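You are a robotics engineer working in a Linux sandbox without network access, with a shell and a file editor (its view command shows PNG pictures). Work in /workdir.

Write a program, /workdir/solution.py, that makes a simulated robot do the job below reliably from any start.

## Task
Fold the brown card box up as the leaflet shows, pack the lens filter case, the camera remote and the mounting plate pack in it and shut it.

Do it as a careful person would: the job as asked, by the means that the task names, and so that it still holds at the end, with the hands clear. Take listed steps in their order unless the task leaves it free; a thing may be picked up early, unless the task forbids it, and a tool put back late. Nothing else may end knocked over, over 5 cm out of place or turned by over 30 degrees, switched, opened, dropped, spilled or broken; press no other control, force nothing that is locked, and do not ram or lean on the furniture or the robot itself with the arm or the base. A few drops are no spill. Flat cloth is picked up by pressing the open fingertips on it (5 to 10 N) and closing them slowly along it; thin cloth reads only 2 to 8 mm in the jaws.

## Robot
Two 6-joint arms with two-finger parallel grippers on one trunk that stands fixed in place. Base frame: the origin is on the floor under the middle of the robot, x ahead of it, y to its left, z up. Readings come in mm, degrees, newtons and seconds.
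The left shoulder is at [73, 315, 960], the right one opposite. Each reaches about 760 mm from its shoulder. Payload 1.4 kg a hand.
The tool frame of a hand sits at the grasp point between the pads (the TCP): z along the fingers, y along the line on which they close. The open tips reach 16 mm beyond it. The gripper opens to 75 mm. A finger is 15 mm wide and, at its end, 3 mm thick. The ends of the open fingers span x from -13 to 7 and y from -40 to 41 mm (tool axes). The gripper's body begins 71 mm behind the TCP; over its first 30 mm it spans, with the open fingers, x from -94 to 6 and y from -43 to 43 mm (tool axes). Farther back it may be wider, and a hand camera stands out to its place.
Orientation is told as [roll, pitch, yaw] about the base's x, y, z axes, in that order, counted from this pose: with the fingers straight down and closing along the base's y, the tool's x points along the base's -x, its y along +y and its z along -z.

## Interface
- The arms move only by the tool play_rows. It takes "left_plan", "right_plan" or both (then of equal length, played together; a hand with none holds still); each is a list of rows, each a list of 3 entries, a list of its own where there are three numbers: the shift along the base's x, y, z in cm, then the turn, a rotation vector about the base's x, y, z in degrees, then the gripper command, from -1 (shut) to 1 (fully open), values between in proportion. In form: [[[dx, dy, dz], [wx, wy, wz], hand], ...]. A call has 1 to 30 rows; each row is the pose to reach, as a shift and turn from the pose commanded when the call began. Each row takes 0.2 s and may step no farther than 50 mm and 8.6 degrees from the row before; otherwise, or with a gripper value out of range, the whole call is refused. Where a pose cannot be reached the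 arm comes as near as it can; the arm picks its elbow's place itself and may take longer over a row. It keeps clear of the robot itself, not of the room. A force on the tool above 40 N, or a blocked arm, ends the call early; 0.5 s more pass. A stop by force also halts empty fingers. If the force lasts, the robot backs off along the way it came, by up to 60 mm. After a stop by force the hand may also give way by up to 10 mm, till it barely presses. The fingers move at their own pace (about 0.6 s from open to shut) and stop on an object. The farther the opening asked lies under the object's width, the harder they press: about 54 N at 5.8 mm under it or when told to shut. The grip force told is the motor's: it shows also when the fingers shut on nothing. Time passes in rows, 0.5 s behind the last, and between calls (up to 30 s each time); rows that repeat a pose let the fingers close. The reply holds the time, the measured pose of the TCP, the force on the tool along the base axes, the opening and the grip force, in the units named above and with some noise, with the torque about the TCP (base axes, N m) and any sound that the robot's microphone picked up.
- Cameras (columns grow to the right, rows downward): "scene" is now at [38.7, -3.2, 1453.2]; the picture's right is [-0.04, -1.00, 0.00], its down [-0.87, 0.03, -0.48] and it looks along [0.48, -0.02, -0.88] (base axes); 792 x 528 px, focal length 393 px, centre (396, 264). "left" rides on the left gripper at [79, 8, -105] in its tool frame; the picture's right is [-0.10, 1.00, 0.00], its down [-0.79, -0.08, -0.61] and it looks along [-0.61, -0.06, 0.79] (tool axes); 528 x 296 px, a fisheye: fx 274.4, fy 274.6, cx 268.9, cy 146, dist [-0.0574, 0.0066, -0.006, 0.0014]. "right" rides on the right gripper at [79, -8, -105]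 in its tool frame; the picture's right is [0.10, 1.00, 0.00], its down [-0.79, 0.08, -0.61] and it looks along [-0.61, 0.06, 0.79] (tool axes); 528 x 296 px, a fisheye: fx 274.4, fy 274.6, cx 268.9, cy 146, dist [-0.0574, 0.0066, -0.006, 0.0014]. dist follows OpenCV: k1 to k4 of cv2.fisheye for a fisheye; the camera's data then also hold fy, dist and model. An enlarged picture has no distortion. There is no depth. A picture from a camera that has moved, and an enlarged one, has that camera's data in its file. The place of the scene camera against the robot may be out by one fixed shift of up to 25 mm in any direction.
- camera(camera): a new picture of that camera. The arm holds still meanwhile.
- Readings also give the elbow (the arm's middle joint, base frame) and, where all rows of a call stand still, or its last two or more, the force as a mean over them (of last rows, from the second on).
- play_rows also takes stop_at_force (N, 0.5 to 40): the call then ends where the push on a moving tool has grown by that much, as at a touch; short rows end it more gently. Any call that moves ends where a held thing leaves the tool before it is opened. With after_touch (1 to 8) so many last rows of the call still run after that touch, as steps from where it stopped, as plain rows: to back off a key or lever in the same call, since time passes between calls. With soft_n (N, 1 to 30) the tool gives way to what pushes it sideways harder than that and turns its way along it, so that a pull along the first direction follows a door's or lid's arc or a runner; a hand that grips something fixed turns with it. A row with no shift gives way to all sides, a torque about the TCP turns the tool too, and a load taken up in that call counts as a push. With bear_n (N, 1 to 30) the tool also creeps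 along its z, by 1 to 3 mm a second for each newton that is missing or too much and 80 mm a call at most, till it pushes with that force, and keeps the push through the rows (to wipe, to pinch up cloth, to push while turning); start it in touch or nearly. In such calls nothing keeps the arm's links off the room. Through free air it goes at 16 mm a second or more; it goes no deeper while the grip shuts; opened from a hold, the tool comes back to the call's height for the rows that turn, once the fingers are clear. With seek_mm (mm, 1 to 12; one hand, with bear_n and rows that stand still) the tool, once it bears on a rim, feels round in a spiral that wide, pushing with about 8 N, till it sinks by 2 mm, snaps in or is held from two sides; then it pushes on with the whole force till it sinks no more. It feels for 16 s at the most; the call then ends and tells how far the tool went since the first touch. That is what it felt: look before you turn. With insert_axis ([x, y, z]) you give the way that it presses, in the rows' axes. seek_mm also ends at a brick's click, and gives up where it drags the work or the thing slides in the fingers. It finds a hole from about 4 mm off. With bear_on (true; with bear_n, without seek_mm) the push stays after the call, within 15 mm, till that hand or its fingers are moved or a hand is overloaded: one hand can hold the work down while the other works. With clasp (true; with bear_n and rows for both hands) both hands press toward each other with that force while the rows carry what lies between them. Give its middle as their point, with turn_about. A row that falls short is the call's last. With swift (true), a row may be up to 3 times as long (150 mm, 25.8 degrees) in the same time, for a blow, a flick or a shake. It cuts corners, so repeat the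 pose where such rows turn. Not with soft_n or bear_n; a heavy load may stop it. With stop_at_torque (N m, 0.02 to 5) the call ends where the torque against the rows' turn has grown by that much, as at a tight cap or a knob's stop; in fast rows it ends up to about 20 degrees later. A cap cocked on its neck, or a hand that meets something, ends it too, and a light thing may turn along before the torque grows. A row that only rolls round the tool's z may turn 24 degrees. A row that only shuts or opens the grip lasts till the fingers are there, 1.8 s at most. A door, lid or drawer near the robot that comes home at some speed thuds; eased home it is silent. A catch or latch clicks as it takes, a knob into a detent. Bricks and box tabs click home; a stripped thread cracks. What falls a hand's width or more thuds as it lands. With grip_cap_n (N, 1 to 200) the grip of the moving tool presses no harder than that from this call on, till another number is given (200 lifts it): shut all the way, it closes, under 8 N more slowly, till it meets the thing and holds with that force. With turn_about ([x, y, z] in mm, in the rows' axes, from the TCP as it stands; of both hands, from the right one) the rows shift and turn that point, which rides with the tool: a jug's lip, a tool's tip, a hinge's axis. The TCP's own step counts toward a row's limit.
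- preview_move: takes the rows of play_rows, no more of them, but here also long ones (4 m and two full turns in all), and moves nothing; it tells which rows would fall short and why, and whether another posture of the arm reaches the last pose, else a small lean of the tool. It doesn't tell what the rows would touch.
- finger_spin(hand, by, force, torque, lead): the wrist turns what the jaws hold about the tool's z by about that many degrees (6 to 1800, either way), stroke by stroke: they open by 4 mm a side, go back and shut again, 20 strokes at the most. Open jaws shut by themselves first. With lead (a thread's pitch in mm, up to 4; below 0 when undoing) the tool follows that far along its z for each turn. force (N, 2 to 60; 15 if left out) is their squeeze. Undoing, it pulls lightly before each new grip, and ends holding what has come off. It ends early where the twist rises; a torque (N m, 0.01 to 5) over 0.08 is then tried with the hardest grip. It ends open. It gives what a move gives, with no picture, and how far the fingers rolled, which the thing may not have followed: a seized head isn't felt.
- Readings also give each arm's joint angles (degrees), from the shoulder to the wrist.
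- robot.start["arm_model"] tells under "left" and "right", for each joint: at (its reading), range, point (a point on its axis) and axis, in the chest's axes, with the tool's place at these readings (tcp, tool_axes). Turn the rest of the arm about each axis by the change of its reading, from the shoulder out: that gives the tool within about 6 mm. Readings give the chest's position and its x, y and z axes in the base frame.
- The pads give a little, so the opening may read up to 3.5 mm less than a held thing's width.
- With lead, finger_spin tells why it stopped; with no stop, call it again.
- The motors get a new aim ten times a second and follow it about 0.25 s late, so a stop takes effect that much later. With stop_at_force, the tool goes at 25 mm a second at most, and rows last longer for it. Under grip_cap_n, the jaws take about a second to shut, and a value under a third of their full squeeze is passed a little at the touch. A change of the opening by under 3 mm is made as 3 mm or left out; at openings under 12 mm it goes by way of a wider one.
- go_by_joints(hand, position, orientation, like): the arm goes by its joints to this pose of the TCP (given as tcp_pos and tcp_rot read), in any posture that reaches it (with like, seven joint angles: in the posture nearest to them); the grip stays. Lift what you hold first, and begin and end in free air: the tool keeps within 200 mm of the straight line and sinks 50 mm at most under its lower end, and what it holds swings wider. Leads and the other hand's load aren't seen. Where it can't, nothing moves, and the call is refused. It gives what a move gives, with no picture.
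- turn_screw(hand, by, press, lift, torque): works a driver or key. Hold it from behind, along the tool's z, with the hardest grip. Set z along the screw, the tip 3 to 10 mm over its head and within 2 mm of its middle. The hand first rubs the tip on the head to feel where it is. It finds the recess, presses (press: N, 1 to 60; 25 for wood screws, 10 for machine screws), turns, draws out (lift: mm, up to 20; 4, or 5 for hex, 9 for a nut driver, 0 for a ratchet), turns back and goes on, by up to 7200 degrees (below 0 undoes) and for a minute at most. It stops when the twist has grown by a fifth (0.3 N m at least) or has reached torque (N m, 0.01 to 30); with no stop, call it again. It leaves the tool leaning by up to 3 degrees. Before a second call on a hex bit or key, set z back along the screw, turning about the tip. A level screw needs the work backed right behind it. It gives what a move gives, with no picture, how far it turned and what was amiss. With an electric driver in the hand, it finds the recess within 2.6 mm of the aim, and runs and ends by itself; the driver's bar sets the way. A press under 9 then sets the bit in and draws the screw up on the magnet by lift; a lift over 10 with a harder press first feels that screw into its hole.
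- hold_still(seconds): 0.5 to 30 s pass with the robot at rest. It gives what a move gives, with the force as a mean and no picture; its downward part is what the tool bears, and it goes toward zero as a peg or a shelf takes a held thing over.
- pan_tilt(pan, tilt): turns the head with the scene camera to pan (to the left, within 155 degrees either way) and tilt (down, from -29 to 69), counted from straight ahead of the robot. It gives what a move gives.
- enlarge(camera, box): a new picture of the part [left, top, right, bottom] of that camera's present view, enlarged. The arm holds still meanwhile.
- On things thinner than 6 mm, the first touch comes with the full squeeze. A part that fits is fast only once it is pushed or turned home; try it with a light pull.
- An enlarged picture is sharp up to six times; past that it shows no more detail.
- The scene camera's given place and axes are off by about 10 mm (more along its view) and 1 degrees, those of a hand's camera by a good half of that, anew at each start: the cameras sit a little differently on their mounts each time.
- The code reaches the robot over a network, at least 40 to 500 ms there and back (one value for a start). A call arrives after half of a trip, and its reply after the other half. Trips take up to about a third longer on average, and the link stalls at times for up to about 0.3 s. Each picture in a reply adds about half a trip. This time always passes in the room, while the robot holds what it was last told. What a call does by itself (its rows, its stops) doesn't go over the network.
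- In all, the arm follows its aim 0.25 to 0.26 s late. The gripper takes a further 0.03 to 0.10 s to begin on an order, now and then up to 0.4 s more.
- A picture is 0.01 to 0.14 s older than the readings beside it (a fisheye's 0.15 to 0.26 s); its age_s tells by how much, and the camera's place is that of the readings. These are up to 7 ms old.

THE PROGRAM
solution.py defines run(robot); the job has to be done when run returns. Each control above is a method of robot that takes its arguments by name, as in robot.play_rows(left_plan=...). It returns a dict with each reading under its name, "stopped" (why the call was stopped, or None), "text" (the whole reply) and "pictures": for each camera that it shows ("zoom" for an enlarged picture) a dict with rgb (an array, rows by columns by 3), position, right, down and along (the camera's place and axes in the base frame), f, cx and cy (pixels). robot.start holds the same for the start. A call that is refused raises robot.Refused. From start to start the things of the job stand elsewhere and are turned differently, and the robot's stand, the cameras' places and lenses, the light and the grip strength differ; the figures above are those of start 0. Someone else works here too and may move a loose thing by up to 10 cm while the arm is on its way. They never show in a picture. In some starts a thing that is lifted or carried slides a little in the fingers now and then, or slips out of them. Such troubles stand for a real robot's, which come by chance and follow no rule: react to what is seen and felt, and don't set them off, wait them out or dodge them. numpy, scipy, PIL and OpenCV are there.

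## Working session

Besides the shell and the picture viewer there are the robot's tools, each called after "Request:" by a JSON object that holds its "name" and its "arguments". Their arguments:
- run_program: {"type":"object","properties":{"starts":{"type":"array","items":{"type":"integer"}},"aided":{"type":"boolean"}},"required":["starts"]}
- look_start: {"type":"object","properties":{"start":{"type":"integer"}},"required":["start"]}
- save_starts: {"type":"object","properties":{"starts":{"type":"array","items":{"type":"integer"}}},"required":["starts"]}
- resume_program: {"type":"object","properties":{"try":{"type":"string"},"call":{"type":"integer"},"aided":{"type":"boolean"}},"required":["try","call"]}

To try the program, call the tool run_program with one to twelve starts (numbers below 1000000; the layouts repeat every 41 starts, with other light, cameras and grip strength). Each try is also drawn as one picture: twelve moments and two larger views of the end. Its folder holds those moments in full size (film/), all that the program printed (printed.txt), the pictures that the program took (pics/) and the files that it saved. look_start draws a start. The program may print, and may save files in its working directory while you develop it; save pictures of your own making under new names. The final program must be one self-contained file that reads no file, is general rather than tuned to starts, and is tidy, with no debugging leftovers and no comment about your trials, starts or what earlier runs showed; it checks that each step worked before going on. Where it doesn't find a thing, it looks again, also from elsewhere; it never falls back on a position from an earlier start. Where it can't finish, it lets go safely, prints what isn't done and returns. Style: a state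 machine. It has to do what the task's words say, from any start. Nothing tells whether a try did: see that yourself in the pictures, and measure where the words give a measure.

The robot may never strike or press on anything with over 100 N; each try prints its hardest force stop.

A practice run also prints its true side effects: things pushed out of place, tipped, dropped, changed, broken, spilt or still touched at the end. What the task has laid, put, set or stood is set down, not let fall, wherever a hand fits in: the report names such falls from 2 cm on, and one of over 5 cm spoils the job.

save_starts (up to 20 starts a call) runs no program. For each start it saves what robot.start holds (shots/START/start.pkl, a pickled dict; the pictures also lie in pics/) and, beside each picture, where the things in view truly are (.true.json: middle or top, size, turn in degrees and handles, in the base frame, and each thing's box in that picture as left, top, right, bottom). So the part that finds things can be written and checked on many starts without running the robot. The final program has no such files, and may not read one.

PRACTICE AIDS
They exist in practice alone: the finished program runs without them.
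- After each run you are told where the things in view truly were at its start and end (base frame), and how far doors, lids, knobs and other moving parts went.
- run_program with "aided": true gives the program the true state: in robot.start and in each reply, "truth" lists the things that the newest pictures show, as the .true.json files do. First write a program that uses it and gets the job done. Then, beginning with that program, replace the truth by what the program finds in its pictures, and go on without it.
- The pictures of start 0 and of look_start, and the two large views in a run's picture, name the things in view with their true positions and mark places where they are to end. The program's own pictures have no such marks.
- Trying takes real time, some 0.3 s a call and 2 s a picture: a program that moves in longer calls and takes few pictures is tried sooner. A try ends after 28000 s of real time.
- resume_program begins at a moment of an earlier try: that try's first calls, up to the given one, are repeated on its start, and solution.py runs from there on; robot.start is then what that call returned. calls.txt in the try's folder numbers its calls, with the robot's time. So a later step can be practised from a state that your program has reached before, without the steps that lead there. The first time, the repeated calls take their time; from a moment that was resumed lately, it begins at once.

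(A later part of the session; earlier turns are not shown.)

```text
truly, at the start (base frame, mm): brown card box middle [382.0, 173.0, 741.0], turned 178.0 degrees; lens filter case middle [218.0, 406.0, 748.0], turned -92.0 degrees; brown card box inside top [381.0, 171.0, 743.0], turned 178.0 degrees; camera remote middle [297.0, 495.0, 748.0], turned -2.0 degrees; mounting plate pack middle [384.0, -406.0, 748.0], turned 107.0 degrees; brown card box right back ear middle [257.0, 59.0, 741.0], turned to 0.0 degrees (shut 90.0, open 0.0); brown card box right lid wing middle [263.0, -64.0, 741.0], turned to 0.0 degrees (shut 90.0, open 0.0); brown card box back wall middle [377.0, 51.0, 741.0], turned to -0.0 degrees (shut 90.0, open 0.0); brown card box lid middle [373.0, -64.0, 741.0], turned to 0.0 degrees (shut 90.0, open 0.0); brown card box right side middle [260.0, 177.0, 741.0], turned to -0.0 degrees (shut 90.0, open 0.0); brown card box inner wall middle [388.0, 359.0, 741.0], turned to -0.0 degrees (shut 90.0, open 0.0); brown card box right front ear middle [265.0, 294.0, 741.0], turned to -0.0 degrees (shut 90.0, open 0.0); brown card box wall top middle [387.0, 327.0, 741.0], turned to -0.0 degrees (shut 90.0, open 0.0); brown card box front wall middle [386.0, 294.0, 741.0], turned to -0.0 degrees (shut 90.0, open 0.0); brown card box lid flap middle [369.0, -176.0, 741.0], turned to 0.0 degrees (shut 90.0, open 0.0); brown card box left back ear middle [498.0, 51.0, 741.0], turned to 0.0 degrees (shut 90.0, open 0.0)
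truly, at the end (base frame, mm): brown card box middle [418.0, 131.0, 741.0], turned 178.0 degrees; lens filter case middle [459.0, 108.0, 751.0], turned -2.0 degrees; brown card box wall top middle [421.0, 220.0, 801.0], turned to 86.2 degrees (shut 90.0, open 0.0); brown card box front wall middle [421.0, 223.0, 771.0], turned to 89.5 degrees (shut 90.0, open 0.0); brown card box inner wall middle [421.0, 216.0, 772.0], turned to 93.1 degrees (shut 90.0, open 0.0); brown card box lid flap middle [421.0, 211.0, 776.0], turned to 88.0 degrees (shut 90.0, open 0.0); brown card box right side middle [327.0, 134.0, 771.0], turned to 89.6 degrees (shut 90.0, open 0.0); brown card box right lid wing middle [331.0, 131.0, 778.0], turned to 89.2 degrees (shut 90.0, open 0.0); brown card box lid middle [418.0, 124.0, 801.0], turned to 91.8 degrees (shut 90.0, open 0.0)
truly, parts that move: brown card box right back ear turns from 90 (shut) to 0 (open) degrees: 0 at the start, -1.8 to 147.6 on the way, 89.5 at the end; brown card box right lid wing turns from 90 (shut) to 0 (open) degrees: 0 at the start, 0 to 151.8 on the way, 89.2 at the end; brown card box back wall turns from 90 (shut) to 0 (open) degrees: -0 at the start, -1.2 to 90.4 on the way, 87.9 at the end; brown card box lid turns from 90 (shut) to 0 (open) degrees: 0 at the start, -1.1 to 93.2 on the way, 91.8 at the end; brown card box right side turns from 90 (shut) to 0 (open) degrees: -0 at the start, -0 to 135.7 on the way, 89.6 at the end; brown card box inner wall turns from 90 (shut) to 0 (open) degrees: -0 at the start, -0.1 to 121.2 on the way, 93.1 at the end; brown card box right front ear turns from 90 (shut) to 0 (open) degrees: -0 at the start, -1.8 to 150.9 on the way, 89.6 at the end; brown card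 box wall top turns from 90 (shut) to 0 (open) degrees: -0 at the start, -0 to 89.6 on the way, 86.2 at the end
The box is folded, packed and shut.

start 14: the program ran to its end; ended at 999 s after 707 calls; force stops 0; side effects: none; picture: runs/083_start14/film.png
truly, at the start (base frame, mm): brown card box middle [355.0, 134.0, 741.0], turned -170.0 degrees; lens filter case middle [676.0, 185.0, 748.0], turned 150.0 degrees; brown card box inside top [356.0, 132.0, 743.0], turned -170.0 degrees; camera remote middle [378.0, 469.0, 748.0], turned -31.0 degrees; mounting plate pack middle [622.0, -454.0, 748.0], turned -9.0 degrees; brown card box right back ear middle [257.0, -4.0, 741.0], turned to 0.0 degrees (shut 90.0, open 0.0); brown card box front wall middle [334.0, 253.0, 741.0], turned to -0.0 degrees (shut 90.0, open 0.0); brown card box right lid wing middle [290.0, -123.0, 741.0], turned to 0.0 degrees (shut 90.0, open 0.0); brown card box wall top middle [328.0, 285.0, 741.0], turned to -0.0 degrees (shut 90.0, open 0.0); brown card box back wall middle [377.0, 14.0, 741.0], turned to -0.0 degrees (shut 90.0, open 0.0); brown card box inner wall middle [322.0, 317.0, 741.0], turned to -0.0 degrees (shut 90.0, open 0.0); brown card box right front ear middle [215.0, 228.0, 741.0], turned to -0.0 degrees (shut 90.0, open 0.0); brown card box lid middle [397.0, -100.0, 741.0], turned to 0.0 degrees (shut 90.0, open 0.0); brown card box left front ear middle [453.0, 271.0, 741.0], turned to -0.0 degrees (shut 90.0, open 0.0); brown card box right side middle [236.0, 112.0, 741.0], turned to 0.0 degrees (shut 90.0, open 0.0); brown card box left side middle [474.0, 155.0, 741.0], turned to 0.0 degrees (shut 90.0, open 0.0)
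truly, at the end (base frame, mm): brown card box middle [437.0, 138.0, 741.0], turned 179.0 degrees; lens filter case middle [476.0, 115.0, 751.0], turned 176.0 degrees; brown card box inside top [437.0, 136.0, 743.0], turned 179.0 degrees; camera remote middle [406.0, 170.0, 751.0], turned -90.0 degrees; brown card box wall top middle [439.0, 227.0, 801.0], turned to 79.6 degrees (shut 90.0, open 0.0); brown card box front wall middle [439.0, 230.0, 771.0], turned to 89.6 degrees (shut 90.0, open 0.0); brown card box inner wall middle [439.0, 223.0, 773.0], turned to 99.6 degrees (shut 90.0, open 0.0); brown card box lid flap middle [439.0, 218.0, 777.0], turned to 88.0 degrees (shut 90.0, open 0.0); brown card box right side middle [346.0, 140.0, 771.0], turned to 89.5 degrees (shut 90.0, open 0.0); brown card box right lid wing middle [351.0, 137.0, 778.0], turned to 92.5 degrees (shut 90.0, open 0.0); brown card box lid middle [437.0, 131.0, 801.0], turned to 91.8 degrees (shut 90.0, open 0.0)
truly, parts that move: brown card box right back ear turns from 90 (shut) to 0 (open) degrees: 0 at the start, -1.3 to 149.7 on the way, 89.5 at the end; brown card box front wall turns from 90 (shut) to 0 (open) degrees: -0 at the start, -0.2 to 92 on the way, 89.6 at the end; brown card box right lid wing turns from 90 (shut) to 0 (open) degrees: 0 at the start, 0 to 156.7 on the way, 92.5 at the end; brown card box wall top turns from 90 (shut) to 0 (open) degrees: -0 at the start, -0.6 to 81.8 on the way, 79.6 at the end; brown card box back wall turns from 90 (shut) to 0 (open) degrees: -0 at the start, -0.9 to 90.4 on the way, 87.8 at the end; brown card box inner wall turns from 90 (shut) to 0 (open) degrees: -0 at the start, -0.2 to 124.1 on the way, 99.6 at the end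; brown card box right front ear turns from 90 (shut) to 0 (open) degrees: -0 at the start, -1.3 to 150.6 on the way, 89.6 at the end; brown card box lid turns from 90 (shut) to 0 (open) degrees: 0 at the start, -1.2 to 91.9 on the way, 91.8 at the end
The box is folded, packed and shut.

start 26: the program ran to its end; ended at 1178 s after 734 calls; force stops 1, the hardest at 40 N; side effects: none; picture: runs/083_start26/film.png
truly, at the start (base frame, mm): brown card box middle [365.0, 184.0, 741.0], turned -164.0 degrees; lens filter case middle [243.0, 448.0, 748.0], turned -118.0 degrees; brown card box inside top [366.0, 183.0, 743.0], turned -164.0 degrees; camera remote middle [365.0, 482.0, 748.0], turned -29.0 degrees; mounting plate pack middle [226.0, -187.0, 748.0], turned 41.0 degrees; brown card box right back ear middle [282.0, 37.0, 741.0], turned to 0.0 degrees (shut 90.0, open 0.0); brown card box inner wall middle [313.0, 363.0, 741.0], turned to -0.0 degrees (shut 90.0, open 0.0); brown card box wall top middle [322.0, 332.0, 741.0], turned to -0.0 degrees (shut 90.0, open 0.0); brown card box front wall middle [331.0, 301.0, 741.0], turned to -0.0 degrees (shut 90.0, open 0.0); brown card box right lid wing middle [327.0, -78.0, 741.0], turned to 0.0 degrees (shut 90.0, open 0.0); brown card box right side middle [249.0, 150.0, 741.0], turned to -0.0 degrees (shut 90.0, open 0.0); brown card box back wall middle [399.0, 68.0, 741.0], turned to -0.0 degrees (shut 90.0, open 0.0); brown card box left front ear middle [448.0, 331.0, 741.0], turned to -0.0 degrees (shut 90.0, open 0.0); brown card box lid middle [432.0, -44.0, 741.0], turned to 0.0 degrees (shut 90.0, open 0.0); brown card box right front ear middle [216.0, 263.0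, 741.0], turned to -0.0 degrees (shut 90.0, open 0.0); brown card box left side middle [481.0, 218.0, 741.0], turned to 0.0 degrees (shut 90.0, open 0.0)
truly, at the end (base frame, mm): brown card box middle [422.0, 124.0, 741.0], turned 179.0 degrees; lens filter case middle [464.0, 101.0, 751.0], turned -92.0 degrees; mounting plate pack middle [379.0, 96.0, 751.0], turned 89.0 degrees; brown card box wall top middle [423.0, 212.0, 801.0], turned to 86.4 degrees (shut 90.0, open 0.0); brown card box front wall middle [423.0, 215.0, 771.0], turned to 89.5 degrees (shut 90.0, open 0.0); brown card box inner wall middle [423.0, 208.0, 772.0], turned to 92.9 degrees (shut 90.0, open 0.0); brown card box lid flap middle [422.0, 204.0, 777.0], turned to 88.0 degrees (shut 90.0, open 0.0); brown card box right side middle [330.0, 125.0, 771.0], turned to 89.6 degrees (shut 90.0, open 0.0); brown card box right lid wing middle [336.0, 121.0, 778.0], turned to 92.5 degrees (shut 90.0, open 0.0); brown card box lid middle [422.0, 116.0, 801.0], turned to 91.8 degrees (shut 90.0, open 0.0)
truly, parts that move: brown card box right back ear turns from 90 (shut) to 0 (open) degrees: 0 at the start, -1.8 to 153 on the way, 89.5 at the end; brown card box inner wall turns from 90 (shut) to 0 (open) degrees: -0 at the start, -0.2 to 120.6 on the way, 92.9 at the end; brown card box wall top turns from 90 (shut) to 0 (open) degrees: -0 at the start, -0.1 to 89.6 on the way, 86.4 at the end; brown card box front wall turns from 90 (shut) to 0 (open) degrees: -0 at the start, -0.2 to 90.7 on the way, 89.5 at the end; brown card box right lid wing turns from 90 (shut) to 0 (open) degrees: 0 at the start, 0 to 156.5 on the way, 92.5 at the end; brown card box right side turns from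 90 (shut) to 0 (open) degrees: -0 at the start, -0 to 135.7 on the way, 89.6 at the end; brown card box back wall turns from 90 (shut) to 0 (open) degrees: -0 at the start, -1.1 to 90.4 on the way, 87.8 at the end; brown card box left front ear turns from 90 (shut) to 0 (open) degrees: -0 at the start, -3.8 to 151.3 on the way, 89.6 at the end
The box is folded, packed and shut.

start 38: the program ran to its end; ended at 996 s after 710 calls; force stops 0; side effects: none; picture: runs/083_start38/film.png
truly, at the start (base frame, mm): brown card box middle [532.0, 36.0, 741.0], turned -173.0 degrees; lens filter case middle [445.0, 319.0, 748.0], turned 93.0 degrees; brown card box inside top [533.0, 34.0, 743.0], turned -173.0 degrees; camera remote middle [541.0, 370.0, 748.0], turned 108.0 degrees; mounting plate pack middle [547.0, -438.0, 748.0], turned 13.0 degrees; brown card box right front ear middle [398.0, 138.0, 741.0], turned to -0.0 degrees (shut 90.0, open 0.0); brown card box right back ear middle [427.0, -96.0, 741.0], turned to 0.0 degrees (shut 90.0, open 0.0); brown card box right lid wing middle [453.0, -217.0, 741.0], turned to 0.0 degrees (shut 90.0, open 0.0); brown card box right side middle [412.0, 21.0, 741.0], turned to -0.0 degrees (shut 90.0, open 0.0); brown card box inner wall middle [509.0, 221.0, 741.0], turned to -0.0 degrees (shut 90.0, open 0.0); brown card box wall top middle [513.0, 189.0, 741.0], turned to -0.0 degrees (shut 90.0, open 0.0); brown card box front wall middle [517.0, 156.0, 741.0], turned to -0.0 degrees (shut 90.0, open 0.0); brown card box back wall middle [548.0, -84.0, 741.0], turned to -0.0 degrees (shut 90.0, open 0.0); brown card box lid middle [562.0, -199.0, 741.0], turned to 0.0 degrees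 (shut 90.0, open 0.0); brown card box left front ear middle [638.0, 168.0, 741.0], turned to -0.0 degrees (shut 90.0, open 0.0); brown card box lid flap middle [576.0, -310.0, 741.0], turned to 0.0 degrees (shut 90.0, open 0.0)
truly, at the end (base frame, mm): brown card box middle [451.0, 135.0, 741.0], turned 178.0 degrees; lens filter case middle [491.0, 110.0, 751.0], turned 175.0 degrees; brown card box wall top middle [453.0, 224.0, 801.0], turned to 78.8 degrees (shut 90.0, open 0.0); brown card box front wall middle [453.0, 227.0, 771.0], turned to 89.6 degrees (shut 90.0, open 0.0); brown card box inner wall middle [453.0, 220.0, 773.0], turned to 100.4 degrees (shut 90.0, open 0.0); brown card box lid flap middle [453.0, 216.0, 777.0], turned to 88.1 degrees (shut 90.0, open 0.0); brown card box right side middle [359.0, 138.0, 771.0], turned to 89.5 degrees (shut 90.0, open 0.0); brown card box right lid wing middle [364.0, 135.0, 778.0], turned to 91.1 degrees (shut 90.0, open 0.0); brown card box lid middle [450.0, 128.0, 801.0], turned to 91.7 degrees (shut 90.0, open 0.0)
truly, parts that move: brown card box right front ear turns from 90 (shut) to 0 (open) degrees: -0 at the start, -1.3 to 150.6 on the way, 89.6 at the end; brown card box right back ear turns from 90 (shut) to 0 (open) degrees: 0 at the start, -1.3 to 146.4 on the way, 89.5 at the end; brown card box right lid wing turns from 90 (shut) to 0 (open) degrees: 0 at the start, 0 to 155.2 on the way, 91.1 at the end; brown card box right side turns from 90 (shut) to 0 (open) degrees: -0 at the start, -0 to 135.4 on the way, 89.5 at the end; brown card box inner wall turns from 90 (shut) to 0 (open) degrees: -0 at the start, -0.1 to 123.8 on the way, 100.4 at the end; brown card box wall top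 turns from 90 (shut) to 0 (open) degrees: -0 at the start, -0.2 to 81.2 on the way, 78.8 at the end; brown card box front wall turns from 90 (shut) to 0 (open) degrees: -0 at the start, -2.5 to 90.7 on the way, 89.6 at the end; brown card box back wall turns from 90 (shut) to 0 (open) degrees: -0 at the start, -0.4 to 90.4 on the way, 87.8 at the end
The box is folded, packed and shut.

start 11: the program ran to its end; ended at 1004 s after 666 calls; force stops 1, the hardest at 40 N; side effects: none; picture: runs/083_start11/film.png
truly, at the start (base frame, mm): brown card box middle [480.0, 114.0, 741.0], turned -179.0 degrees; lens filter case middle [456.0, 398.0, 748.0], turned 48.0 degrees; brown card box inside top [480.0, 112.0, 743.0], turned -179.0 degrees; camera remote middle [704.0, 283.0, 748.0], turned 36.0 degrees; mounting plate pack middle [435.0, -397.0, 748.0], turned -1.0 degrees; brown card box right back ear middle [360.0, -5.0, 741.0], turned to 0.0 degrees (shut 90.0, open 0.0); brown card box right lid wing middle [373.0, -129.0, 741.0], turned to 0.0 degrees (shut 90.0, open 0.0); brown card box right front ear middle [357.0, 230.0, 741.0], turned to -0.0 degrees (shut 90.0, open 0.0); brown card box right side middle [359.0, 112.0, 741.0], turned to -0.0 degrees (shut 90.0, open 0.0); brown card box front wall middle [478.0, 235.0, 741.0], turned to -0.0 degrees (shut 90.0, open 0.0); brown card box wall top middle [478.0, 268.0, 741.0], turned to -0.0 degrees (shut 90.0, open 0.0); brown card box inner wall middle [477.0, 300.0, 741.0], turned to -0.0 degrees (shut 90.0, open 0.0); brown card box lid middle [483.0, -123.0, 741.0], turned to 0.0 degrees (shut 90.0, open 0.0); brown card box back wall middle [481.0, -7.0, 741.0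], turned to -0.0 degrees (shut 90.0, open 0.0); brown card box lid flap middle [485.0, -235.0, 741.0], turned to 0.0 degrees (shut 90.0, open 0.0); brown card box left front ear middle [599.0, 233.0, 741.0], turned to -0.0 degrees (shut 90.0, open 0.0)
truly, at the end (base frame, mm): brown card box middle [426.0, 132.0, 741.0], turned 179.0 degrees; lens filter case middle [469.0, 109.0, 751.0], turned 87.0 degrees; camera remote middle [400.0, 166.0, 751.0], turned 90.0 degrees; brown card box wall top middle [428.0, 221.0, 801.0], turned to 86.7 degrees (shut 90.0, open 0.0); brown card box front wall middle [428.0, 224.0, 771.0], turned to 89.5 degrees (shut 90.0, open 0.0); brown card box inner wall middle [428.0, 217.0, 772.0], turned to 92.6 degrees (shut 90.0, open 0.0); brown card box lid flap middle [428.0, 212.0, 777.0], turned to 88.1 degrees (shut 90.0, open 0.0); brown card box right side middle [335.0, 134.0, 771.0], turned to 89.5 degrees (shut 90.0, open 0.0); brown card box right lid wing middle [340.0, 130.0, 778.0], turned to 91.8 degrees (shut 90.0, open 0.0); brown card box lid middle [426.0, 125.0, 801.0], turned to 91.7 degrees (shut 90.0, open 0.0)
truly, parts that move: brown card box right back ear turns from 90 (shut) to 0 (open) degrees: 0 at the start, -1.7 to 145.6 on the way, 89.5 at the end; brown card box right lid wing turns from 90 (shut) to 0 (open) degrees: 0 at the start, 0 to 155.5 on the way, 91.8 at the end; brown card box right front ear turns from 90 (shut) to 0 (open) degrees: -0 at the start, -1.7 to 150.1 on the way, 89.6 at the end; brown card box right side turns from 90 (shut) to 0 (open) degrees: -0 at the start, -0 to 135.7 on the way, 89.5 at the end; brown card box front wall turns from 90 (shut) to 0 (open) degrees: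 -0 at the start, -0.2 to 91.2 on the way, 89.5 at the end; brown card box wall top turns from 90 (shut) to 0 (open) degrees: -0 at the start, -0.7 to 90 on the way, 86.7 at the end; brown card box inner wall turns from 90 (shut) to 0 (open) degrees: -0 at the start, -0.3 to 120.3 on the way, 92.6 at the end; brown card box lid turns from 90 (shut) to 0 (open) degrees: 0 at the start, -1.2 to 93 on the way, 91.7 at the end
The box is folded, packed and shut.

start 25: the program ran to its end; ended at 890 s after 648 calls; force stops 1, the hardest at 40 N; side effects: none; picture: runs/083_start25/film.png
truly, at the start (base frame, mm): brown card box middle [484.0, 116.0, 741.0], turned 179.0 degrees; lens filter case middle [505.0, 465.0, 748.0], turned 26.0 degrees; brown card box inside top [484.0, 114.0, 743.0], turned 179.0 degrees; camera remote middle [716.0, 332.0, 748.0], turned -109.0 degrees; mounting plate pack middle [392.0, -340.0, 748.0], turned -55.0 degrees; brown card box right back ear middle [361.0, 1.0, 741.0], turned to 0.0 degrees (shut 90.0, open 0.0); brown card box right lid wing middle [369.0, -123.0, 741.0], turned to 0.0 degrees (shut 90.0, open 0.0); brown card box right front ear middle [366.0, 236.0, 741.0], turned to -0.0 degrees (shut 90.0, open 0.0); brown card box right side middle [363.0, 119.0, 741.0], turned to -0.0 degrees (shut 90.0, open 0.0); brown card box back wall middle [482.0, -5.0, 741.0], turned to -0.0 degrees (shut 90.0, open 0.0); brown card box front wall middle [487.0, 237.0, 741.0], turned to -0.0 degrees (shut 90.0, open 0.0); brown card box wall top middle [488.0, 270.0, 741.0], turned to -0.0 degrees (shut 90.0, open 0.0); brown card box lid middle [479.0, -121.0, 741.0], turned to 0.0 degrees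 (shut 90.0, open 0.0); brown card box inner wall middle [488.0, 303.0, 741.0], turned to -0.0 degrees (shut 90.0, open 0.0); brown card box lid flap middle [477.0, -232.0, 741.0], turned to 0.0 degrees (shut 90.0, open 0.0); brown card box left front ear middle [608.0, 231.0, 741.0], turned to -0.0 degrees (shut 90.0, open 0.0)
truly, at the end (base frame, mm): brown card box middle [428.0, 135.0, 741.0], turned 180.0 degrees; lens filter case middle [466.0, 114.0, 751.0], turned 0.0 degrees; camera remote middle [403.0, 167.0, 751.0], turned -90.0 degrees; brown card box wall top middle [429.0, 224.0, 801.0], turned to 86.1 degrees (shut 90.0, open 0.0); brown card box front wall middle [429.0, 227.0, 771.0], turned to 89.5 degrees (shut 90.0, open 0.0); brown card box inner wall middle [429.0, 220.0, 772.0], turned to 93.2 degrees (shut 90.0, open 0.0); brown card box lid flap middle [429.0, 215.0, 776.0], turned to 88.0 degrees (shut 90.0, open 0.0); brown card box right side middle [336.0, 136.0, 771.0], turned to 89.5 degrees (shut 90.0, open 0.0); brown card box right lid wing middle [342.0, 133.0, 778.0], turned to 92.6 degrees (shut 90.0, open 0.0); brown card box lid middle [428.0, 128.0, 801.0], turned to 91.8 degrees (shut 90.0, open 0.0)
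truly, parts that move: brown card box right back ear turns from 90 (shut) to 0 (open) degrees: 0 at the start, -1.2 to 147.4 on the way, 89.5 at the end; brown card box right lid wing turns from 90 (shut) to 0 (open) degrees: 0 at the start, 0 to 157.2 on the way, 92.6 at the end; brown card box right front ear turns from 90 (shut) to 0 (open) degrees: -0 at the start, -1.1 to 150.1 on the way, 89.6 at the end; brown card box right side turns from 90 (shut) to 0 (open) degrees: -0 at the start, -0 to 135.2 on the way, 89.5 at the end; brown card box back wall turns from 90 (shut) to 0 (open) degrees: -0 at the start, -0.6 to 90.4 on the way, 87.9 at the end; brown card box front wall turns from 90 (shut) to 0 (open) degrees: -0 at the start, -0.2 to 90.7 on the way, 89.5 at the end; brown card box wall top turns from 90 (shut) to 0 (open) degrees: -0 at the start, -0.4 to 89.5 on the way, 86.1 at the end; brown card box lid turns from 90 (shut) to 0 (open) degrees: 0 at the start, -1.2 to 92.8 on the way, 91.8 at the end
The box is folded, packed and shut.

start 4: the program ran to its end; ended at 841 s after 640 calls; force stops 1, the hardest at 40 N; side effects: none; picture: runs/083_start4/film.png
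truly, at the start (base frame, mm): brown card box middle [389.0, 118.0, 741.0], turned 175.0 degrees; lens filter case middle [432.0, 462.0, 748.0], turned -75.0 degrees; brown card box inside top [389.0, 116.0, 743.0], turned 175.0 degrees; camera remote middle [267.0, 435.0, 748.0], turned 30.0 degrees; mounting plate pack middle [581.0, -362.0, 748.0], turned -85.0 degrees; brown card box right back ear middle [259.0, 11.0, 741.0], turned to 0.0 degrees (shut 90.0, open 0.0); brown card box right lid wing middle [259.0, -113.0, 741.0], turned to 0.0 degrees (shut 90.0, open 0.0); brown card box back wall middle [379.0, -3.0, 741.0], turned to -0.0 degrees (shut 90.0, open 0.0); brown card box lid middle [369.0, -119.0, 741.0], turned to 0.0 degrees (shut 90.0, open 0.0); brown card box right side middle [269.0, 128.0, 741.0], turned to -0.0 degrees (shut 90.0, open 0.0); brown card box right front ear middle [279.0, 245.0, 741.0], turned to -0.0 degrees (shut 90.0, open 0.0); brown card box wall top middle [403.0, 271.0, 741.0], turned to -0.0 degrees (shut 90.0, open 0.0); brown card box front wall middle [400.0, 238.0, 741.0], turned to -0.0 degrees (shut 90.0, open 0.0); brown card box inner wall middle [406.0, 303.0, 741.0], turned to -0.0 degrees (shut 90.0, open 0.0); brown card box lid flap middle [359.0, -230.0, 741.0], turned to 0.0 degrees (shut 90.0, open 0.0); brown card box left back ear middle [500.0, -10.0, 741.0], turned to 0.0 degrees (shut 90.0, open 0.0)
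truly, at the end (base frame, mm): brown card box middle [431.0, 122.0, 741.0], turned 177.0 degrees; camera remote middle [405.0, 157.0, 751.0], turned 88.0 degrees; brown card box wall top middle [436.0, 210.0, 801.0], turned to 78.4 degrees (shut 90.0, open 0.0); brown card box front wall middle [436.0, 214.0, 771.0], turned to 89.6 degrees (shut 90.0, open 0.0); brown card box inner wall middle [436.0, 207.0, 773.0], turned to 100.8 degrees (shut 90.0, open 0.0); brown card box lid flap middle [436.0, 202.0, 776.0], turned to 88.0 degrees (shut 90.0, open 0.0); brown card box right side middle [339.0, 128.0, 771.0], turned to 89.5 degrees (shut 90.0, open 0.0); brown card box right lid wing middle [345.0, 124.0, 778.0], turned to 92.0 degrees (shut 90.0, open 0.0); brown card box lid middle [430.0, 115.0, 801.0], turned to 91.8 degrees (shut 90.0, open 0.0)
truly, parts that move: brown card box right back ear turns from 90 (shut) to 0 (open) degrees: 0 at the start, -0.5 to 149.9 on the way, 89.5 at the end; brown card box right lid wing turns from 90 (shut) to 0 (open) degrees: 0 at the start, 0 to 156 on the way, 92 at the end; brown card box back wall turns from 90 (shut) to 0 (open) degrees: -0 at the start, -1.2 to 90.4 on the way, 87.8 at the end; brown card box lid turns from 90 (shut) to 0 (open) degrees: 0 at the start, -1.1 to 91.9 on the way, 91.8 at the end; brown card box right side turns from 90 (shut) to 0 (open) degrees: -0 at the start, -0 to 134.7 on the way, 89.5 at the end; brown card box right front ear turns from 90 (shut) to 0 (open) degrees: -0 at the start, -0.5 to 150.8 on the way, 89.6 at the end; brown card box wall top turns from 90 (shut) to 0 (open) degrees: -0 at the start, -0.5 to 80.8 on the way, 78.4 at the end; brown card box front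 wall turns from 90 (shut) to 0 (open) degrees: -0 at the start, -0.2 to 90.9 on the way, 89.6 at the end
The box is folded, packed and shut.

start 39: the program ran to its end; ended at 636 s after 477 calls; force stops 1, the hardest at 45 N; side effects: gear box front is still touched; gear box roll is still touched; gear box inner is still touched; picture: runs/083_start39/film.png
truly, at the start (base frame, mm): brown card box middle [366.0, 176.0, 741.0], turned 169.0 degrees; lens filter case middle [281.0, 405.0, 748.0], turned -87.0 degrees; brown card box inside top [366.0, 174.0, 743.0], turned 169.0 degrees; camera remote middle [272.0, 501.0, 748.0], turned -38.0 degrees; mounting plate pack middle [384.0, -281.0, 748.0], turned 13.0 degrees; brown card box right back ear middle [224.0, 84.0, 741.0], turned to 0.0 degrees (shut 90.0, open 0.0); brown card box back wall middle [342.0, 57.0, 741.0], turned to -0.0 degrees (shut 90.0, open 0.0); brown card box right lid wing middle [211.0, -39.0, 741.0], turned to 0.0 degrees (shut 90.0, open 0.0); brown card box lid middle [320.0, -57.0, 741.0], turned to 0.0 degrees (shut 90.0, open 0.0); brown card box right side middle [247.0, 199.0, 741.0], turned to -0.0 degrees (shut 90.0, open 0.0); brown card box right front ear middle [270.0, 315.0, 741.0], turned to -0.0 degrees (shut 90.0, open 0.0); brown card box left back ear middle [462.0, 37.0, 741.0], turned to 0.0 degrees (shut 90.0, open 0.0); brown card box left lid wing middle [427.0, -82.0, 741.0], turned to 0.0 degrees (shut 90.0, open 0.0); brown card box lid flap middle [298.0, -166.0, 741.0], turned to 0.0 degrees (shut 90.0, open 0.0); brown card box inner wall middle [403.0, 359.0, 741.0], turned to -0.0 degrees (shut 90.0, open 0.0); brown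 card box wall top middle [396.0, 327.0, 741.0], turned to -0.0 degrees (shut 90.0, open 0.0)
truly, at the end (base frame, mm): brown card box middle [333.0, 401.0, 963.0], turned 176.0 degrees; lens filter case middle [387.0, 487.0, 748.0], turned -57.0 degrees; brown card box inside top [333.0, 399.0, 964.0], turned 176.0 degrees; camera remote middle [272.0, 501.0, 748.0], turned -38.0 degrees; mounting plate pack middle [302.0, -412.0, 748.0], turned 68.0 degrees; brown card box right front ear middle [272.0, 491.0, 991.0], turned to 89.1 degrees (shut 90.0, open 0.0); brown card box inner wall middle [328.0, 470.0, 1023.0], turned to 125.3 degrees (shut 90.0, open 0.0); brown card box front wall middle [333.0, 493.0, 1002.0], turned to 81.7 degrees (shut 90.0, open 0.0); brown card box right side middle [238.0, 405.0, 976.0], turned to 89.8 degrees (shut 90.0, open 0.0); brown card box left side middle [418.0, 391.0, 1007.0], turned to 89.6 degrees (shut 90.0, open 0.0); brown card box right back ear middle [262.0, 314.0, 972.0], turned to 86.4 degrees (shut 90.0, open 0.0); brown card box left back ear middle [384.0, 304.0, 992.0], turned to 86.0 degrees (shut 90.0, open 0.0); brown card box back wall middle [326.0, 281.0, 948.0], turned to -2.7 degrees (shut 90.0, open 0.0); brown card box lid middle [321.0, 167.0, 929.0], turned to -1.2 degrees (shut 90.0, open 0.0); brown card box right lid wing middle [212.0, 171.0, 910.0], turned to 0.3 degrees (shut 90.0, open 0.0); brown card box left lid wing middle [429.0, 155.0, 947.0], turned to 0.1 degrees (shut 90.0, open 0.0)
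truly, parts that move: brown card box right back ear turns from 90 (shut) to 0 (open) degrees: 0 at the start, -2 to 149.4 on the way, 86.4 at the end; brown card box back wall turns from 90 (shut) to 0 (open) degrees: -0 at the start, -2.7 to 12.8 on the way, -2.7 at the end; brown card box right lid wing turns from 90 (shut) to 0 (open) degrees: 0 at the start, 0 to 0.4 on the way, 0.3 at the end; brown card box lid turns from 90 (shut) to 0 (open) degrees: 0 at the start, -9.2 to 1.2 on the way, -1.2 at the end; brown card box right side turns from 90 (shut) to 0 (open) degrees: -0 at the start, -0 to 135.9 on the way, 89.8 at the end; brown card box right front ear turns from 90 (shut) to 0 (open) degrees: -0 at the start, -2 to 150.1 on the way, 89.1 at the end; brown card box left back ear turns from 90 (shut) to 0 (open) degrees: 0 at the start, -5.6 to 148.6 on the way, 86 at the end; brown card box left lid wing turns from 90 (shut) to 0 (open) degrees: 0 at the start, 0 to 0.7 on the way, 0.1 at the end
Stopped: the box is not to be seen as expected. Not done: roll the front wall in; fold the lid's wings and flap; raise the back wall; pack the things; shut the box.

start 22: the program ran to its end; ended at 937 s after 671 calls; force stops 3, the hardest at 47 N; side effects: none; picture: runs/083_start22/film.png
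truly, at the start (base frame, mm): brown card box middle [472.0, 70.0, 741.0], turned -173.0 degrees; lens filter case middle [618.0, 372.0, 748.0], turned 60.0 degrees; brown card box inside top [472.0, 68.0, 743.0], turned -173.0 degrees; camera remote middle [661.0, 276.0, 748.0], turned -17.0 degrees; mounting plate pack middle [418.0, -402.0, 748.0], turned -171.0 degrees; brown card box right back ear middle [367.0, -62.0, 741.0], turned to 0.0 degrees (shut 90.0, open 0.0); brown card box right side middle [351.0, 54.0, 741.0], turned to -0.0 degrees (shut 90.0, open 0.0); brown card box right lid wing middle [393.0, -183.0, 741.0], turned to 0.0 degrees (shut 90.0, open 0.0); brown card box right front ear middle [337.0, 171.0, 741.0], turned to -0.0 degrees (shut 90.0, open 0.0); brown card box back wall middle [487.0, -51.0, 741.0], turned to -0.0 degrees (shut 90.0, open 0.0); brown card box front wall middle [456.0, 190.0, 741.0], turned to -0.0 degrees (shut 90.0, open 0.0); brown card box wall top middle [452.0, 223.0, 741.0], turned to -0.0 degrees (shut 90.0, open 0.0); brown card box inner wall middle [448.0, 255.0, 741.0], turned to -0.0 degrees (shut 90.0, open 0.0); brown card box lid middle [502.0, -166.0, 741.0], turned to 0.0 degrees (shut 90.0, open 0.0); brown card box lid flap middle [516.0, -276.0, 741.0], turned to 0.0 degrees (shut 90.0, open 0.0); brown card box left back ear middle [607.0, -31.0, 741.0], turned to 0.0 degrees (shut 90.0, open 0.0)
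truly, at the end (base frame, mm): brown card box middle [432.0, 125.0, 741.0], turned 176.0 degrees; lens filter case middle [474.0, 102.0, 751.0], turned 88.0 degrees; brown card box wall top middle [439.0, 213.0, 801.0], turned to 78.6 degrees (shut 90.0, open 0.0); brown card box front wall middle [439.0, 216.0, 771.0], turned to 89.6 degrees (shut 90.0, open 0.0); brown card box inner wall middle [439.0, 209.0, 773.0], turned to 100.5 degrees (shut 90.0, open 0.0); brown card box lid flap middle [439.0, 205.0, 777.0], turned to 88.2 degrees (shut 90.0, open 0.0); brown card box right side middle [341.0, 132.0, 771.0], turned to 89.5 degrees (shut 90.0, open 0.0); brown card box right lid wing middle [346.0, 128.0, 778.0], turned to 92.3 degrees (shut 90.0, open 0.0); brown card box lid middle [432.0, 117.0, 801.0], turned to 91.6 degrees (shut 90.0, open 0.0)
truly, parts that move: brown card box right back ear turns from 90 (shut) to 0 (open) degrees: 0 at the start, -1.7 to 147.5 on the way, 89.5 at the end; brown card box right side turns from 90 (shut) to 0 (open) degrees: -0 at the start, -0 to 135.7 on the way, 89.5 at the end; brown card box right lid wing turns from 90 (shut) to 0 (open) degrees: 0 at the start, 0 to 156.6 on the way, 92.3 at the end; brown card box right front ear turns from 90 (shut) to 0 (open) degrees: -0 at the start, -1.7 to 150.1 on the way, 89.6 at the end; brown card box back wall turns from 90 (shut) to 0 (open) degrees: -0 at the start, -1.4 to 90.4 on the way, 87.8 at the end; brown card box front wall turns from 90 (shut) to 0 (open) degrees: -0 at the start, -0.2 to 91.6 on the way, 89.6 at the end; brown card box wall top turns from 90 (shut) to 0 (open) degrees: -0 at the start, -0.4 to 80.7 on the way, 78.6 at the end; brown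 card box inner wall turns from 90 (shut) to 0 (open) degrees: -0 at the start, -0.2 to 122.2 on the way, 100.5 at the end
The box is folded, packed and shut.
```

```bash
cd /workdir && tools/Q 083 | cut -c1-1700
```

```text
## 10 S(484,168,-30) edge285 D D D p n=3 p p n=16,f=2,c1=2 F n=82 p f=7 p f=18 F f=79 f=82,nf=84,ff=89,fb=90,nb=86 p c3=8 p f=79,c3=15 LF c1=45,c3=46 {404 seat_tabs left out of reach, row 1 the arm can't take that pose from this posture; short by 0.0} {405 seat_tabs stopped in row 3 (left ): 44 N } RF@390=FALSE n=88,f=89,nf=92,ff=90,c1=90,c2=6,c3=80 {428 roll_front stopped in row 7 (left ): the held thing left the tool} RF ff=84(TRUE@444 ff:90) pk:pack put:pack30 C f=88 {481 pry stopped in row 1 (right ): 40 N } p nw=14 F nf=80,nw=78(TRUE@503 nf:90) fl nw=92 p ff=89,fw=8 p fw=20 F fw=81 fl fw=91 p fl=16 F fl=80 C f=90,ff=82(TRUE@629 ff:90) RB c4=32,c5=14 pk:case put:case <675 hover remote None | true (708,378,-158) z0 tilt0> RAKE <684 zoom remote None | true (600,369,-157) z0 tilt0> pk:remote put:remote30 pk:remote put:remote <726 items remote (406,148,299) | true (401,160,-91) z3 tilt0> pk:pack put:pack SH fb=78,nb=82,fl=57,c4=82,c5=96(TRUE@773 fl:88) 
  end 773 clock 1298.1 (442,133,-1) n=90 f=90 c1=90 c2=81 c3=98 nw=92 fw=92 fl=88 c4=88 c5=92 case [ 42.4 -20.3] z3 t0 remote [-24.5 30.6] z3 t0 pack [-37.6 -25.7] z3 t0
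## 11 S(477,114,1) edge252 pk:case put:case30 D p n=14,f=2,nw=2 F n=79 p f=15 {227 fold_over left out of reach, row 14 joint 4 at its end ; short by 13.0 mm )} F f=80 nf=86,ff=90,fb=90,nb=85 C p c3=9 p f=80,c3=17 LF c1=44,c3=48 {353 seat_tabs stopped in row 6 (left ): the held thing left the tool} RF C nf=82,ff=82(TRUE@378 nf:90) p nw=13 F nw=78 fl nw=92 p fw=14 F fw=83 {462 flatten stopped in row 6 (right ): 40 N } fl fw=92 p fl=12 p fl=22 F fl=80 C ff=84(TRUE@530 ff:90) RB c4=32,c5=14 pk:case put:case <576 hover remote (693,289,35) | true (700,284,36) z0 tilt0> pk:remote put:remote30 <595 hover remote (554,314,116) | true (559,300,91) z0 tilt0> pk:remote put:remote pk:pack put:pack SH ff=95,fl=49,c4=88,c5=96(TRUE@666 fl:88) 
  end 666 clock 1003.4 (426,132,-1) n=90 f=89 c1=90 c2=87 c3=93 nw=92 fw=91 fl=88 c4=88 c5=92 case [ 43.4 -22.2] z3 t0 remote [-26.6 33.5] z3 t0 pack [-34.5 -28.6] z3 t0
## 13 S(390,175,-2) edge198 D p f=16 F f=79 C f=78 p n=10 p n=20 F n=66,nf=3(TRUE@235 n:79) n=78,nf=0 n=82,f=78,nf=86,ff=90,fb=88,nb=85 p f=75,c3=9 p f=72,c3=20 LF c1=45,c3=44 RF f=88,nf=82,ff=84(TRUE@364 nf:90 ff:90) C p nw=12 p nw=20 F nw=64(TRUE@427 nw:80) fl nw=90 p fl=2 p fw=13(TRUE@481 fw:6) F@484=FALSE fw=10 p fw=14(TRUE@510 fw:7) F@513=FALSE fw=11(TRUE@521 fw:5) C p fw=23(TRUE@549 fw:14) F fw=78 fl fw=90 fl fw=94 p fl=21 F fl=80 C RB fw=96,c4=32,c5=14 pk:remote put:remote pk:case put:case30 pk:case put:case <717 hover pack None | true (449,-454,111) z0 tilt0> <723 zoom pack None | true (449,-454,111) z0 tilt0> pk:pack put:pack SH fb=82,nb=82,fl=52,c4=92,c5=95(TRUE@772 fl:88) 
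  end 772 clock 1102.4 (418,131,-2) n=90 f=90 c1=90 c2=86 c3=93 nw=89 fw=97 fl=88 c4=88 c5=92 case [ 41.8 -21.6] z3 t0 remote [-29.1 32. ] z3 t0 pack [-39.1 -27.4] z3 t0
## 14 S(343,131,10) edge192 D p f=16 F f=80 C p n=12 p n=20 F n=66,nf=2(TRUE@232 n:79) n=79,nf=0 f=80,nf=86,ff=91,fb=86,nb=86 p f=75,c3=10 p f=73,c3=18 {321 pinch stopped in row 3 (left ): the held thing left the tool} LF c1=46,c3=46 RF@336=FALSE n=90,f=86,c1=92,c3=80 {371 roll_front stopped in row 17 (left ): the held thing left the tool} RF f=88,nf=94,ff=92 C f=90 p ff=91,nw=12 p nw=22 F nw=79 fl nw=93 p fw=22(TRUE@488 fw:15) F fw=78 fl fw=90 p fl=17 F fl=81 C RB fw=92,fl=78,c4=32,c5=14 pk:remote put:remote pk:case put:case30 pk:case put:case <645 hover pack (603,-452,-11) | true (610,-457,-9) z0 tilt0> pk:pack put:pack30 pk:pack put:pack SH ff=96,fb=83,nb=83,fl=51,c4=92,c5=96(TRUE@707 ff:90 fl:88) 
  end 707 clock 998.8 (437,138,-1) n=90 f=89 c1=90 c2=80 c3=100 nw=92 fw=92 fl=88 c4=88 c5=92 case [ 39.4 -22.3] z3 t0 remote [-31.6 31.5] z3 t0 pack [-37.6 -24.7] z3 t0
## 18 S(479,260,-34) edge294 D fl=2 D p n=14,f=2,c1=2 F n=79 p f=19(TRUE@206 f:12) {218 fold_over left out of reach, row 14 joint 4 at its end ; short by 13.0 mm )} F f=77 f=79,nf=84,ff=89,fb=91,nb=87 C p f=75,c3=11 p f=74,c3=21 LF c1=41,c3=48 RF@328=FALSE n=88,f=86,c1=90,c3=82 {364 roll_front stopped in row 2 (left ): the held thing left the tool} RF f=88,ff=82,fb=89(TRUE@383 ff:90) C nf=81 p nw=12 p nw=22 F nw=77 fl nw=91 p fw=25 F fw=78 fl fw=90 p fl=14 F fl=80 C RB c4=32,c5=14 pk:case put:case <599 hover remote None | true (726,440,-6) z0 tilt0> RAKE <608 zoom remote None | true (616,418,-6) z0 tilt0> pk:remote put:remote30 <633 hover remote None | true (565,454,-85) z0 tilt0> <638 zoom remote None | true (565,454,-85) z0 tilt0> pk:remote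 put:remote pk:pack put:pack SH nf=96,nb=82,nw=82,fl=46,c4=88,c5=96(TRUE@708 nw:93 fl:86) 
  end 708 clock 986.7 (432,139,0) n=90 f=90 c1=90 c2=87 c3=93 nw=93 fw=91 fl=86 c4=88 c5=94 case [ 38. -21.] z3 t0 remote [-23. 32.] z3 t0 pack [-35. -28.] z3 t0
## 22 S(470,86,10) edge312 pk:remote put:remote30 D p n=16,f=4,ff=2,c1=4,nw=3 F n=80,f=2,c1=2 p f=16 F n=78,f=78,ff=0 n=81,f=80,nf=92,ff=91,fb=88,nb=84 p f=78,c3=7 p c3=18 LF c1=44,c3=48 {343 seat_tabs left out of reach, row 1 the arm can't take that pose from this posture; short by 0.0} {344 seat_tabs stopped in row 3 (left ): 47 N } RF@329=FALSE f=78,c1=56,c2=14,c3=80(TRUE@354 c3:72) {364 roll_front stopped in row 17 (left ): the held thing left the tool} {370 seat_tabs stopped in row 4 (left ): the held thing left the tool} RF nf=84,ff=83(TRUE@384 nf:90 ff:90) C p nw=10 p nw=20 pk:pack put:pack30 F nw=80 fl nw=93 p fw=18 F fw=81 fl fw=93 p fl=18 F fl=80 C f=89 RB c1=92,nw=91,fw=92,c4=32,c5=12 pk:remote put:remote pk:case put:case pk:pack put:pack SH nw=82,fl=55,c4=85,c5=96(TRUE@671 nw:92 fl:88) 
  end 671 clock 936.4 (432,125,-4) n=90 f=89 c1=90 c2=79 c3=100 nw=92 fw=92 fl=88 c4=88 c5=92 case [ 43.5 -20. ] z3 t0 remote [-22.2 30.5] z3 t0 pack [-38.2 -27.7] z3 t0
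## 25 S(483,115,-1) edge300 D p n=16,f=3,c1=2,nw=2 F n=80,f=2,c1=1 p f=17 {204 fold_over left out of reach, row 14 joint 4 at its end ; short by 25.0 mm )} F f=78 n=81,f=80,nf=84,ff=90,fb=90,nb=86 p f=78,c3=10 p f=76,c3=16 LF c1=40,c3=52(TRUE@303 c3:44) {320 seat_tabs stopped in row 1 (left ): 40 N } RF ff=92 pk:pack put:pack30 C nf=95,ff=80 p nw=14 F ff=94,nw=78 fl nw=92 p fw=22 F fw=78 fl fw=90 fl fw=94 p fl=23(TRUE@486 fl:14) F fl=81 C fw=98 RB c4=35,c5=9 pk:case put:case <557 hover remote (705,322,278) | true (715,332,-109) z0 tilt0> <566 hover remote (712,310,316) | true (715,332,-109) z0 tilt0> pk:remote put:remote30 pk:remote put:remote <602 items remote (405,148,298) | true (402,162,-91) z3 tilt0> pk:pack put:pack SH nb=82,fl=56,c4=86,c5=94(TRUE@648 fl:88) 
  end 648 clock 889.6 (428,135,0) n=90 f=89 c1=90 c2=86 c3=93 nw=93 fw=96 fl=88 c4=88 c5=92 case [ 38. -21.] z3 t0 remote [-25. 32.] z3 t0 pack [-38. -30.] z3 t0
## 26 S(364,192,17) edge189 D p f=10 p f=20 F f=80 C p n=10 p n=20 {248 pinch stopped in row 3 (left ): 40 N } F@243=FALSE C p n=28 F n=78 n=80,f=81,nf=86,ff=91,fb=86,nb=88 p f=79,c3=12 p f=77,c3=20 {379 pinch stopped in row 3 (left ): the held thing left the tool} LF c1=47,c3=45 RF pk:pack put:pack30 C ff=82 p nw=14 F nw=80 fl nw=92 p fw=16 F fw=80 fl fw=92 p fl=13 {569 pinch stopped in row 3 (right ): the held thing left the tool} F fl=81 C RB ff=85,fl=80,c4=32,c5=14 pk:remote put:remote pk:case put:case C nf=84 <661 zoom case None | true (446,-11,-90) z3 tilt0> <664 zoom remote None | true (373,40,-88) z3 tilt0> pk:pack put:pack C <699 zoom case None | true (464,107,-91) z3 tilt0> <702 zoom remote None | true (392,162,-89) z3 tilt0> <705 zoom pack None | true (380,101,90) z3 tilt0> SH nf=96,ff=96,fl=56,c4=86,c5=94(TRUE@734 fl:88) 
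  end 734 clock 1177.2 (422,124,-1) n=90 f=90 c1=90 c2=86 c3=93 nw=92 fw=93 fl=88 c4=88 c5=92 case [ 42.4 -22.3] z3 t0 remote [-29.6 31.5] z3 t0 pack [-42.5 -28.7] z3 t0
## 3 S(507,-64,-19) edge270 pk:case put:case30 D D {178 pry stopped in row 3 (left ): 40 N } p n=9 p n=18 F n=78 p p f=7 p f=27(TRUE@284 f:18) {296 fold_over left out of reach, row 14 joint 4 at its end ; short by 25.0 mm )} F f=78 nf=86,ff=91,fb=88,nb=85 p f=76,c3=10 p c3=17 LF c1=48,c3=40 {416 seat_tabs stopped in row 1 (left ): 40 N } RF nf=96(TRUE@426 nf:90) C p nw=14 F nw=80 fl nw=94 p fw=18 {509 pinch stopped in row 2 (right ): the held thing left the tool} F fw=78 fl fw=90 p fl=13 F fl=81 C RB c4=32,c5=14 pk:case put:case ff=94 <618 hover remote None | true (712,274,-21) z0 tilt0> RAKE <627 zoom remote None | true (594,277,-22) z0 tilt0> pk:remote put:remote30 pk:remote put:remote pk:pack put:pack nf=98(TRUE@687 nf:90) SH fb=94,fl=48,c4=88,c5=96(TRUE@716 fl:88) 
  end 716 clock 1002.2 (414,152,1) n=90 f=90 c1=90 c2=80 c3=99 nw=93 fw=91 fl=88 c4=88 c5=92 case [ 41.6 -20.7] z3 t0 remote [-21.5 31.4] z3 t0 pack [-38.5 -26.3] z3 t0
## 38 S(527,39,8) edge342 pk:case put:case30 pk:remote put:remote30 D D p n=16,f=2,nf=2,c1=3,nw=2 F n=80 p p f=22(TRUE@260 f:14) {272 fold_over left out of reach, row 14 joint 4 at its end ; short by 12.0 mm )} F f=76 f=78,nf=89,ff=88,fb=88,nb=84 p f=76,c3=8 p c3=21 C LF c1=45,c3=44 RF f=88 C nf=82,ff=82,fw=0 p nw=20 F nw=81 fl nw=92 p fw=16 {495 pinch stopped in row 3 (right ): the held thing left the tool} F@490=FALSE fw=13 C p fw=24 F fw=80 fl fw=92 p fl=19 F fl=80 C ff=92,c1=92 RB c4=32,c5=14 pk:remote put:remote pk:case put:case pk:pack put:pack SH ff=96,fl=52,c4=85,c5=96(TRUE@710 ff:90 fl:88) 
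  end 710 clock 995.8 (451,135,-2) n=90 f=89 c1=90 c2=79 c3=100 nw=91 fw=92 fl=88 c4=88 c5=92 case [ 40.8 -23.6] z3 t0 remote [-29.1 32. ] z3 t0 pack [-33.1 -25.2] z3 t0
## 39 S(343,195,-7) edge222 pk:case put:case30 pk:pack put:pack30 D D D p p f=18 F f=68 f=74,q0.64 p n=2,f=72,q0.62(TRUE@272 n:11) p n=16,f=69 F n=78,f=68 F f=72 f=74 f=82,nf=86,ff=90,fb=90,nb=88 p f=80,c3=12 p f=77,c3=16 LF c1=45,c3=44 {440 seat_tabs left out of reach, row 1 the arm can't take that pose from this posture; short by 0.0} {441 seat_tabs stopped in row 3 (left ): 45 N } RF@422=FALSE n=80,f=80,c1=56,c2=12,c3=89(TRUE@447 c3:73) RF@450=FALSE 
    lowq 0.06 (225,278,74) n=60 f=60 nf=86 ff=90 fb=64 nb=88 c1=20 fw=26 
    lowq 0.13 (366,514,-2) n=78 f=60 nf=86 ff=90 fb=90 nb=88 c1=59 fw=23 
    lowq 0.12 (367,514,-2) n=78 f=60 nf=86 ff=67 fb=90 nb=88 c1=60 fw=24 
  end 477 clock 633.6 (333,401,-4) n=90 f=90 c1=82 c2=-3 c3=125 c4=-3 case [47.9 89.6] z0 t0 remote [-67.8 95.5] z0 t0 pack [ 25.8 -813.2] z0 t0
## 4 S(384,125,-3) edge189 D p f=16 F f=80 C p n=5 p n=15 F n=78 n=80,nf=86,ff=90,fb=90,nb=86 p c3=10 p f=78,c3=16 LF c1=45,c3=44 RF C p ff=82,nw=12 p nf=82,nw=18(TRUE@414 nf:90) F nw=78 fl nw=91 p fw=18 F fw=79 fl fw=90 p fl=14 {514 pinch stopped in row 2 (right ): the held thing left the tool} F fl=81 C nf=95,ff=94 RB c4=32,c5=14 pk:case put:case {581 pick stopped in row 5 (left ): 40 N } pk:remote put:remote pk:pack put:pack SH fl=50,c4=88,c5=96(TRUE@640 fl:88) 
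  end 640 clock 840.5 (431,122,-3) n=90 f=89 c1=90 c2=78 c3=101 nw=92 fw=91 fl=88 c4=88 c5=92 case [ 42.1 -20.8] z3 t0 remote [-27.8 33.6] z3 t0 pack [-36.6 -27. ] z3 t0
```

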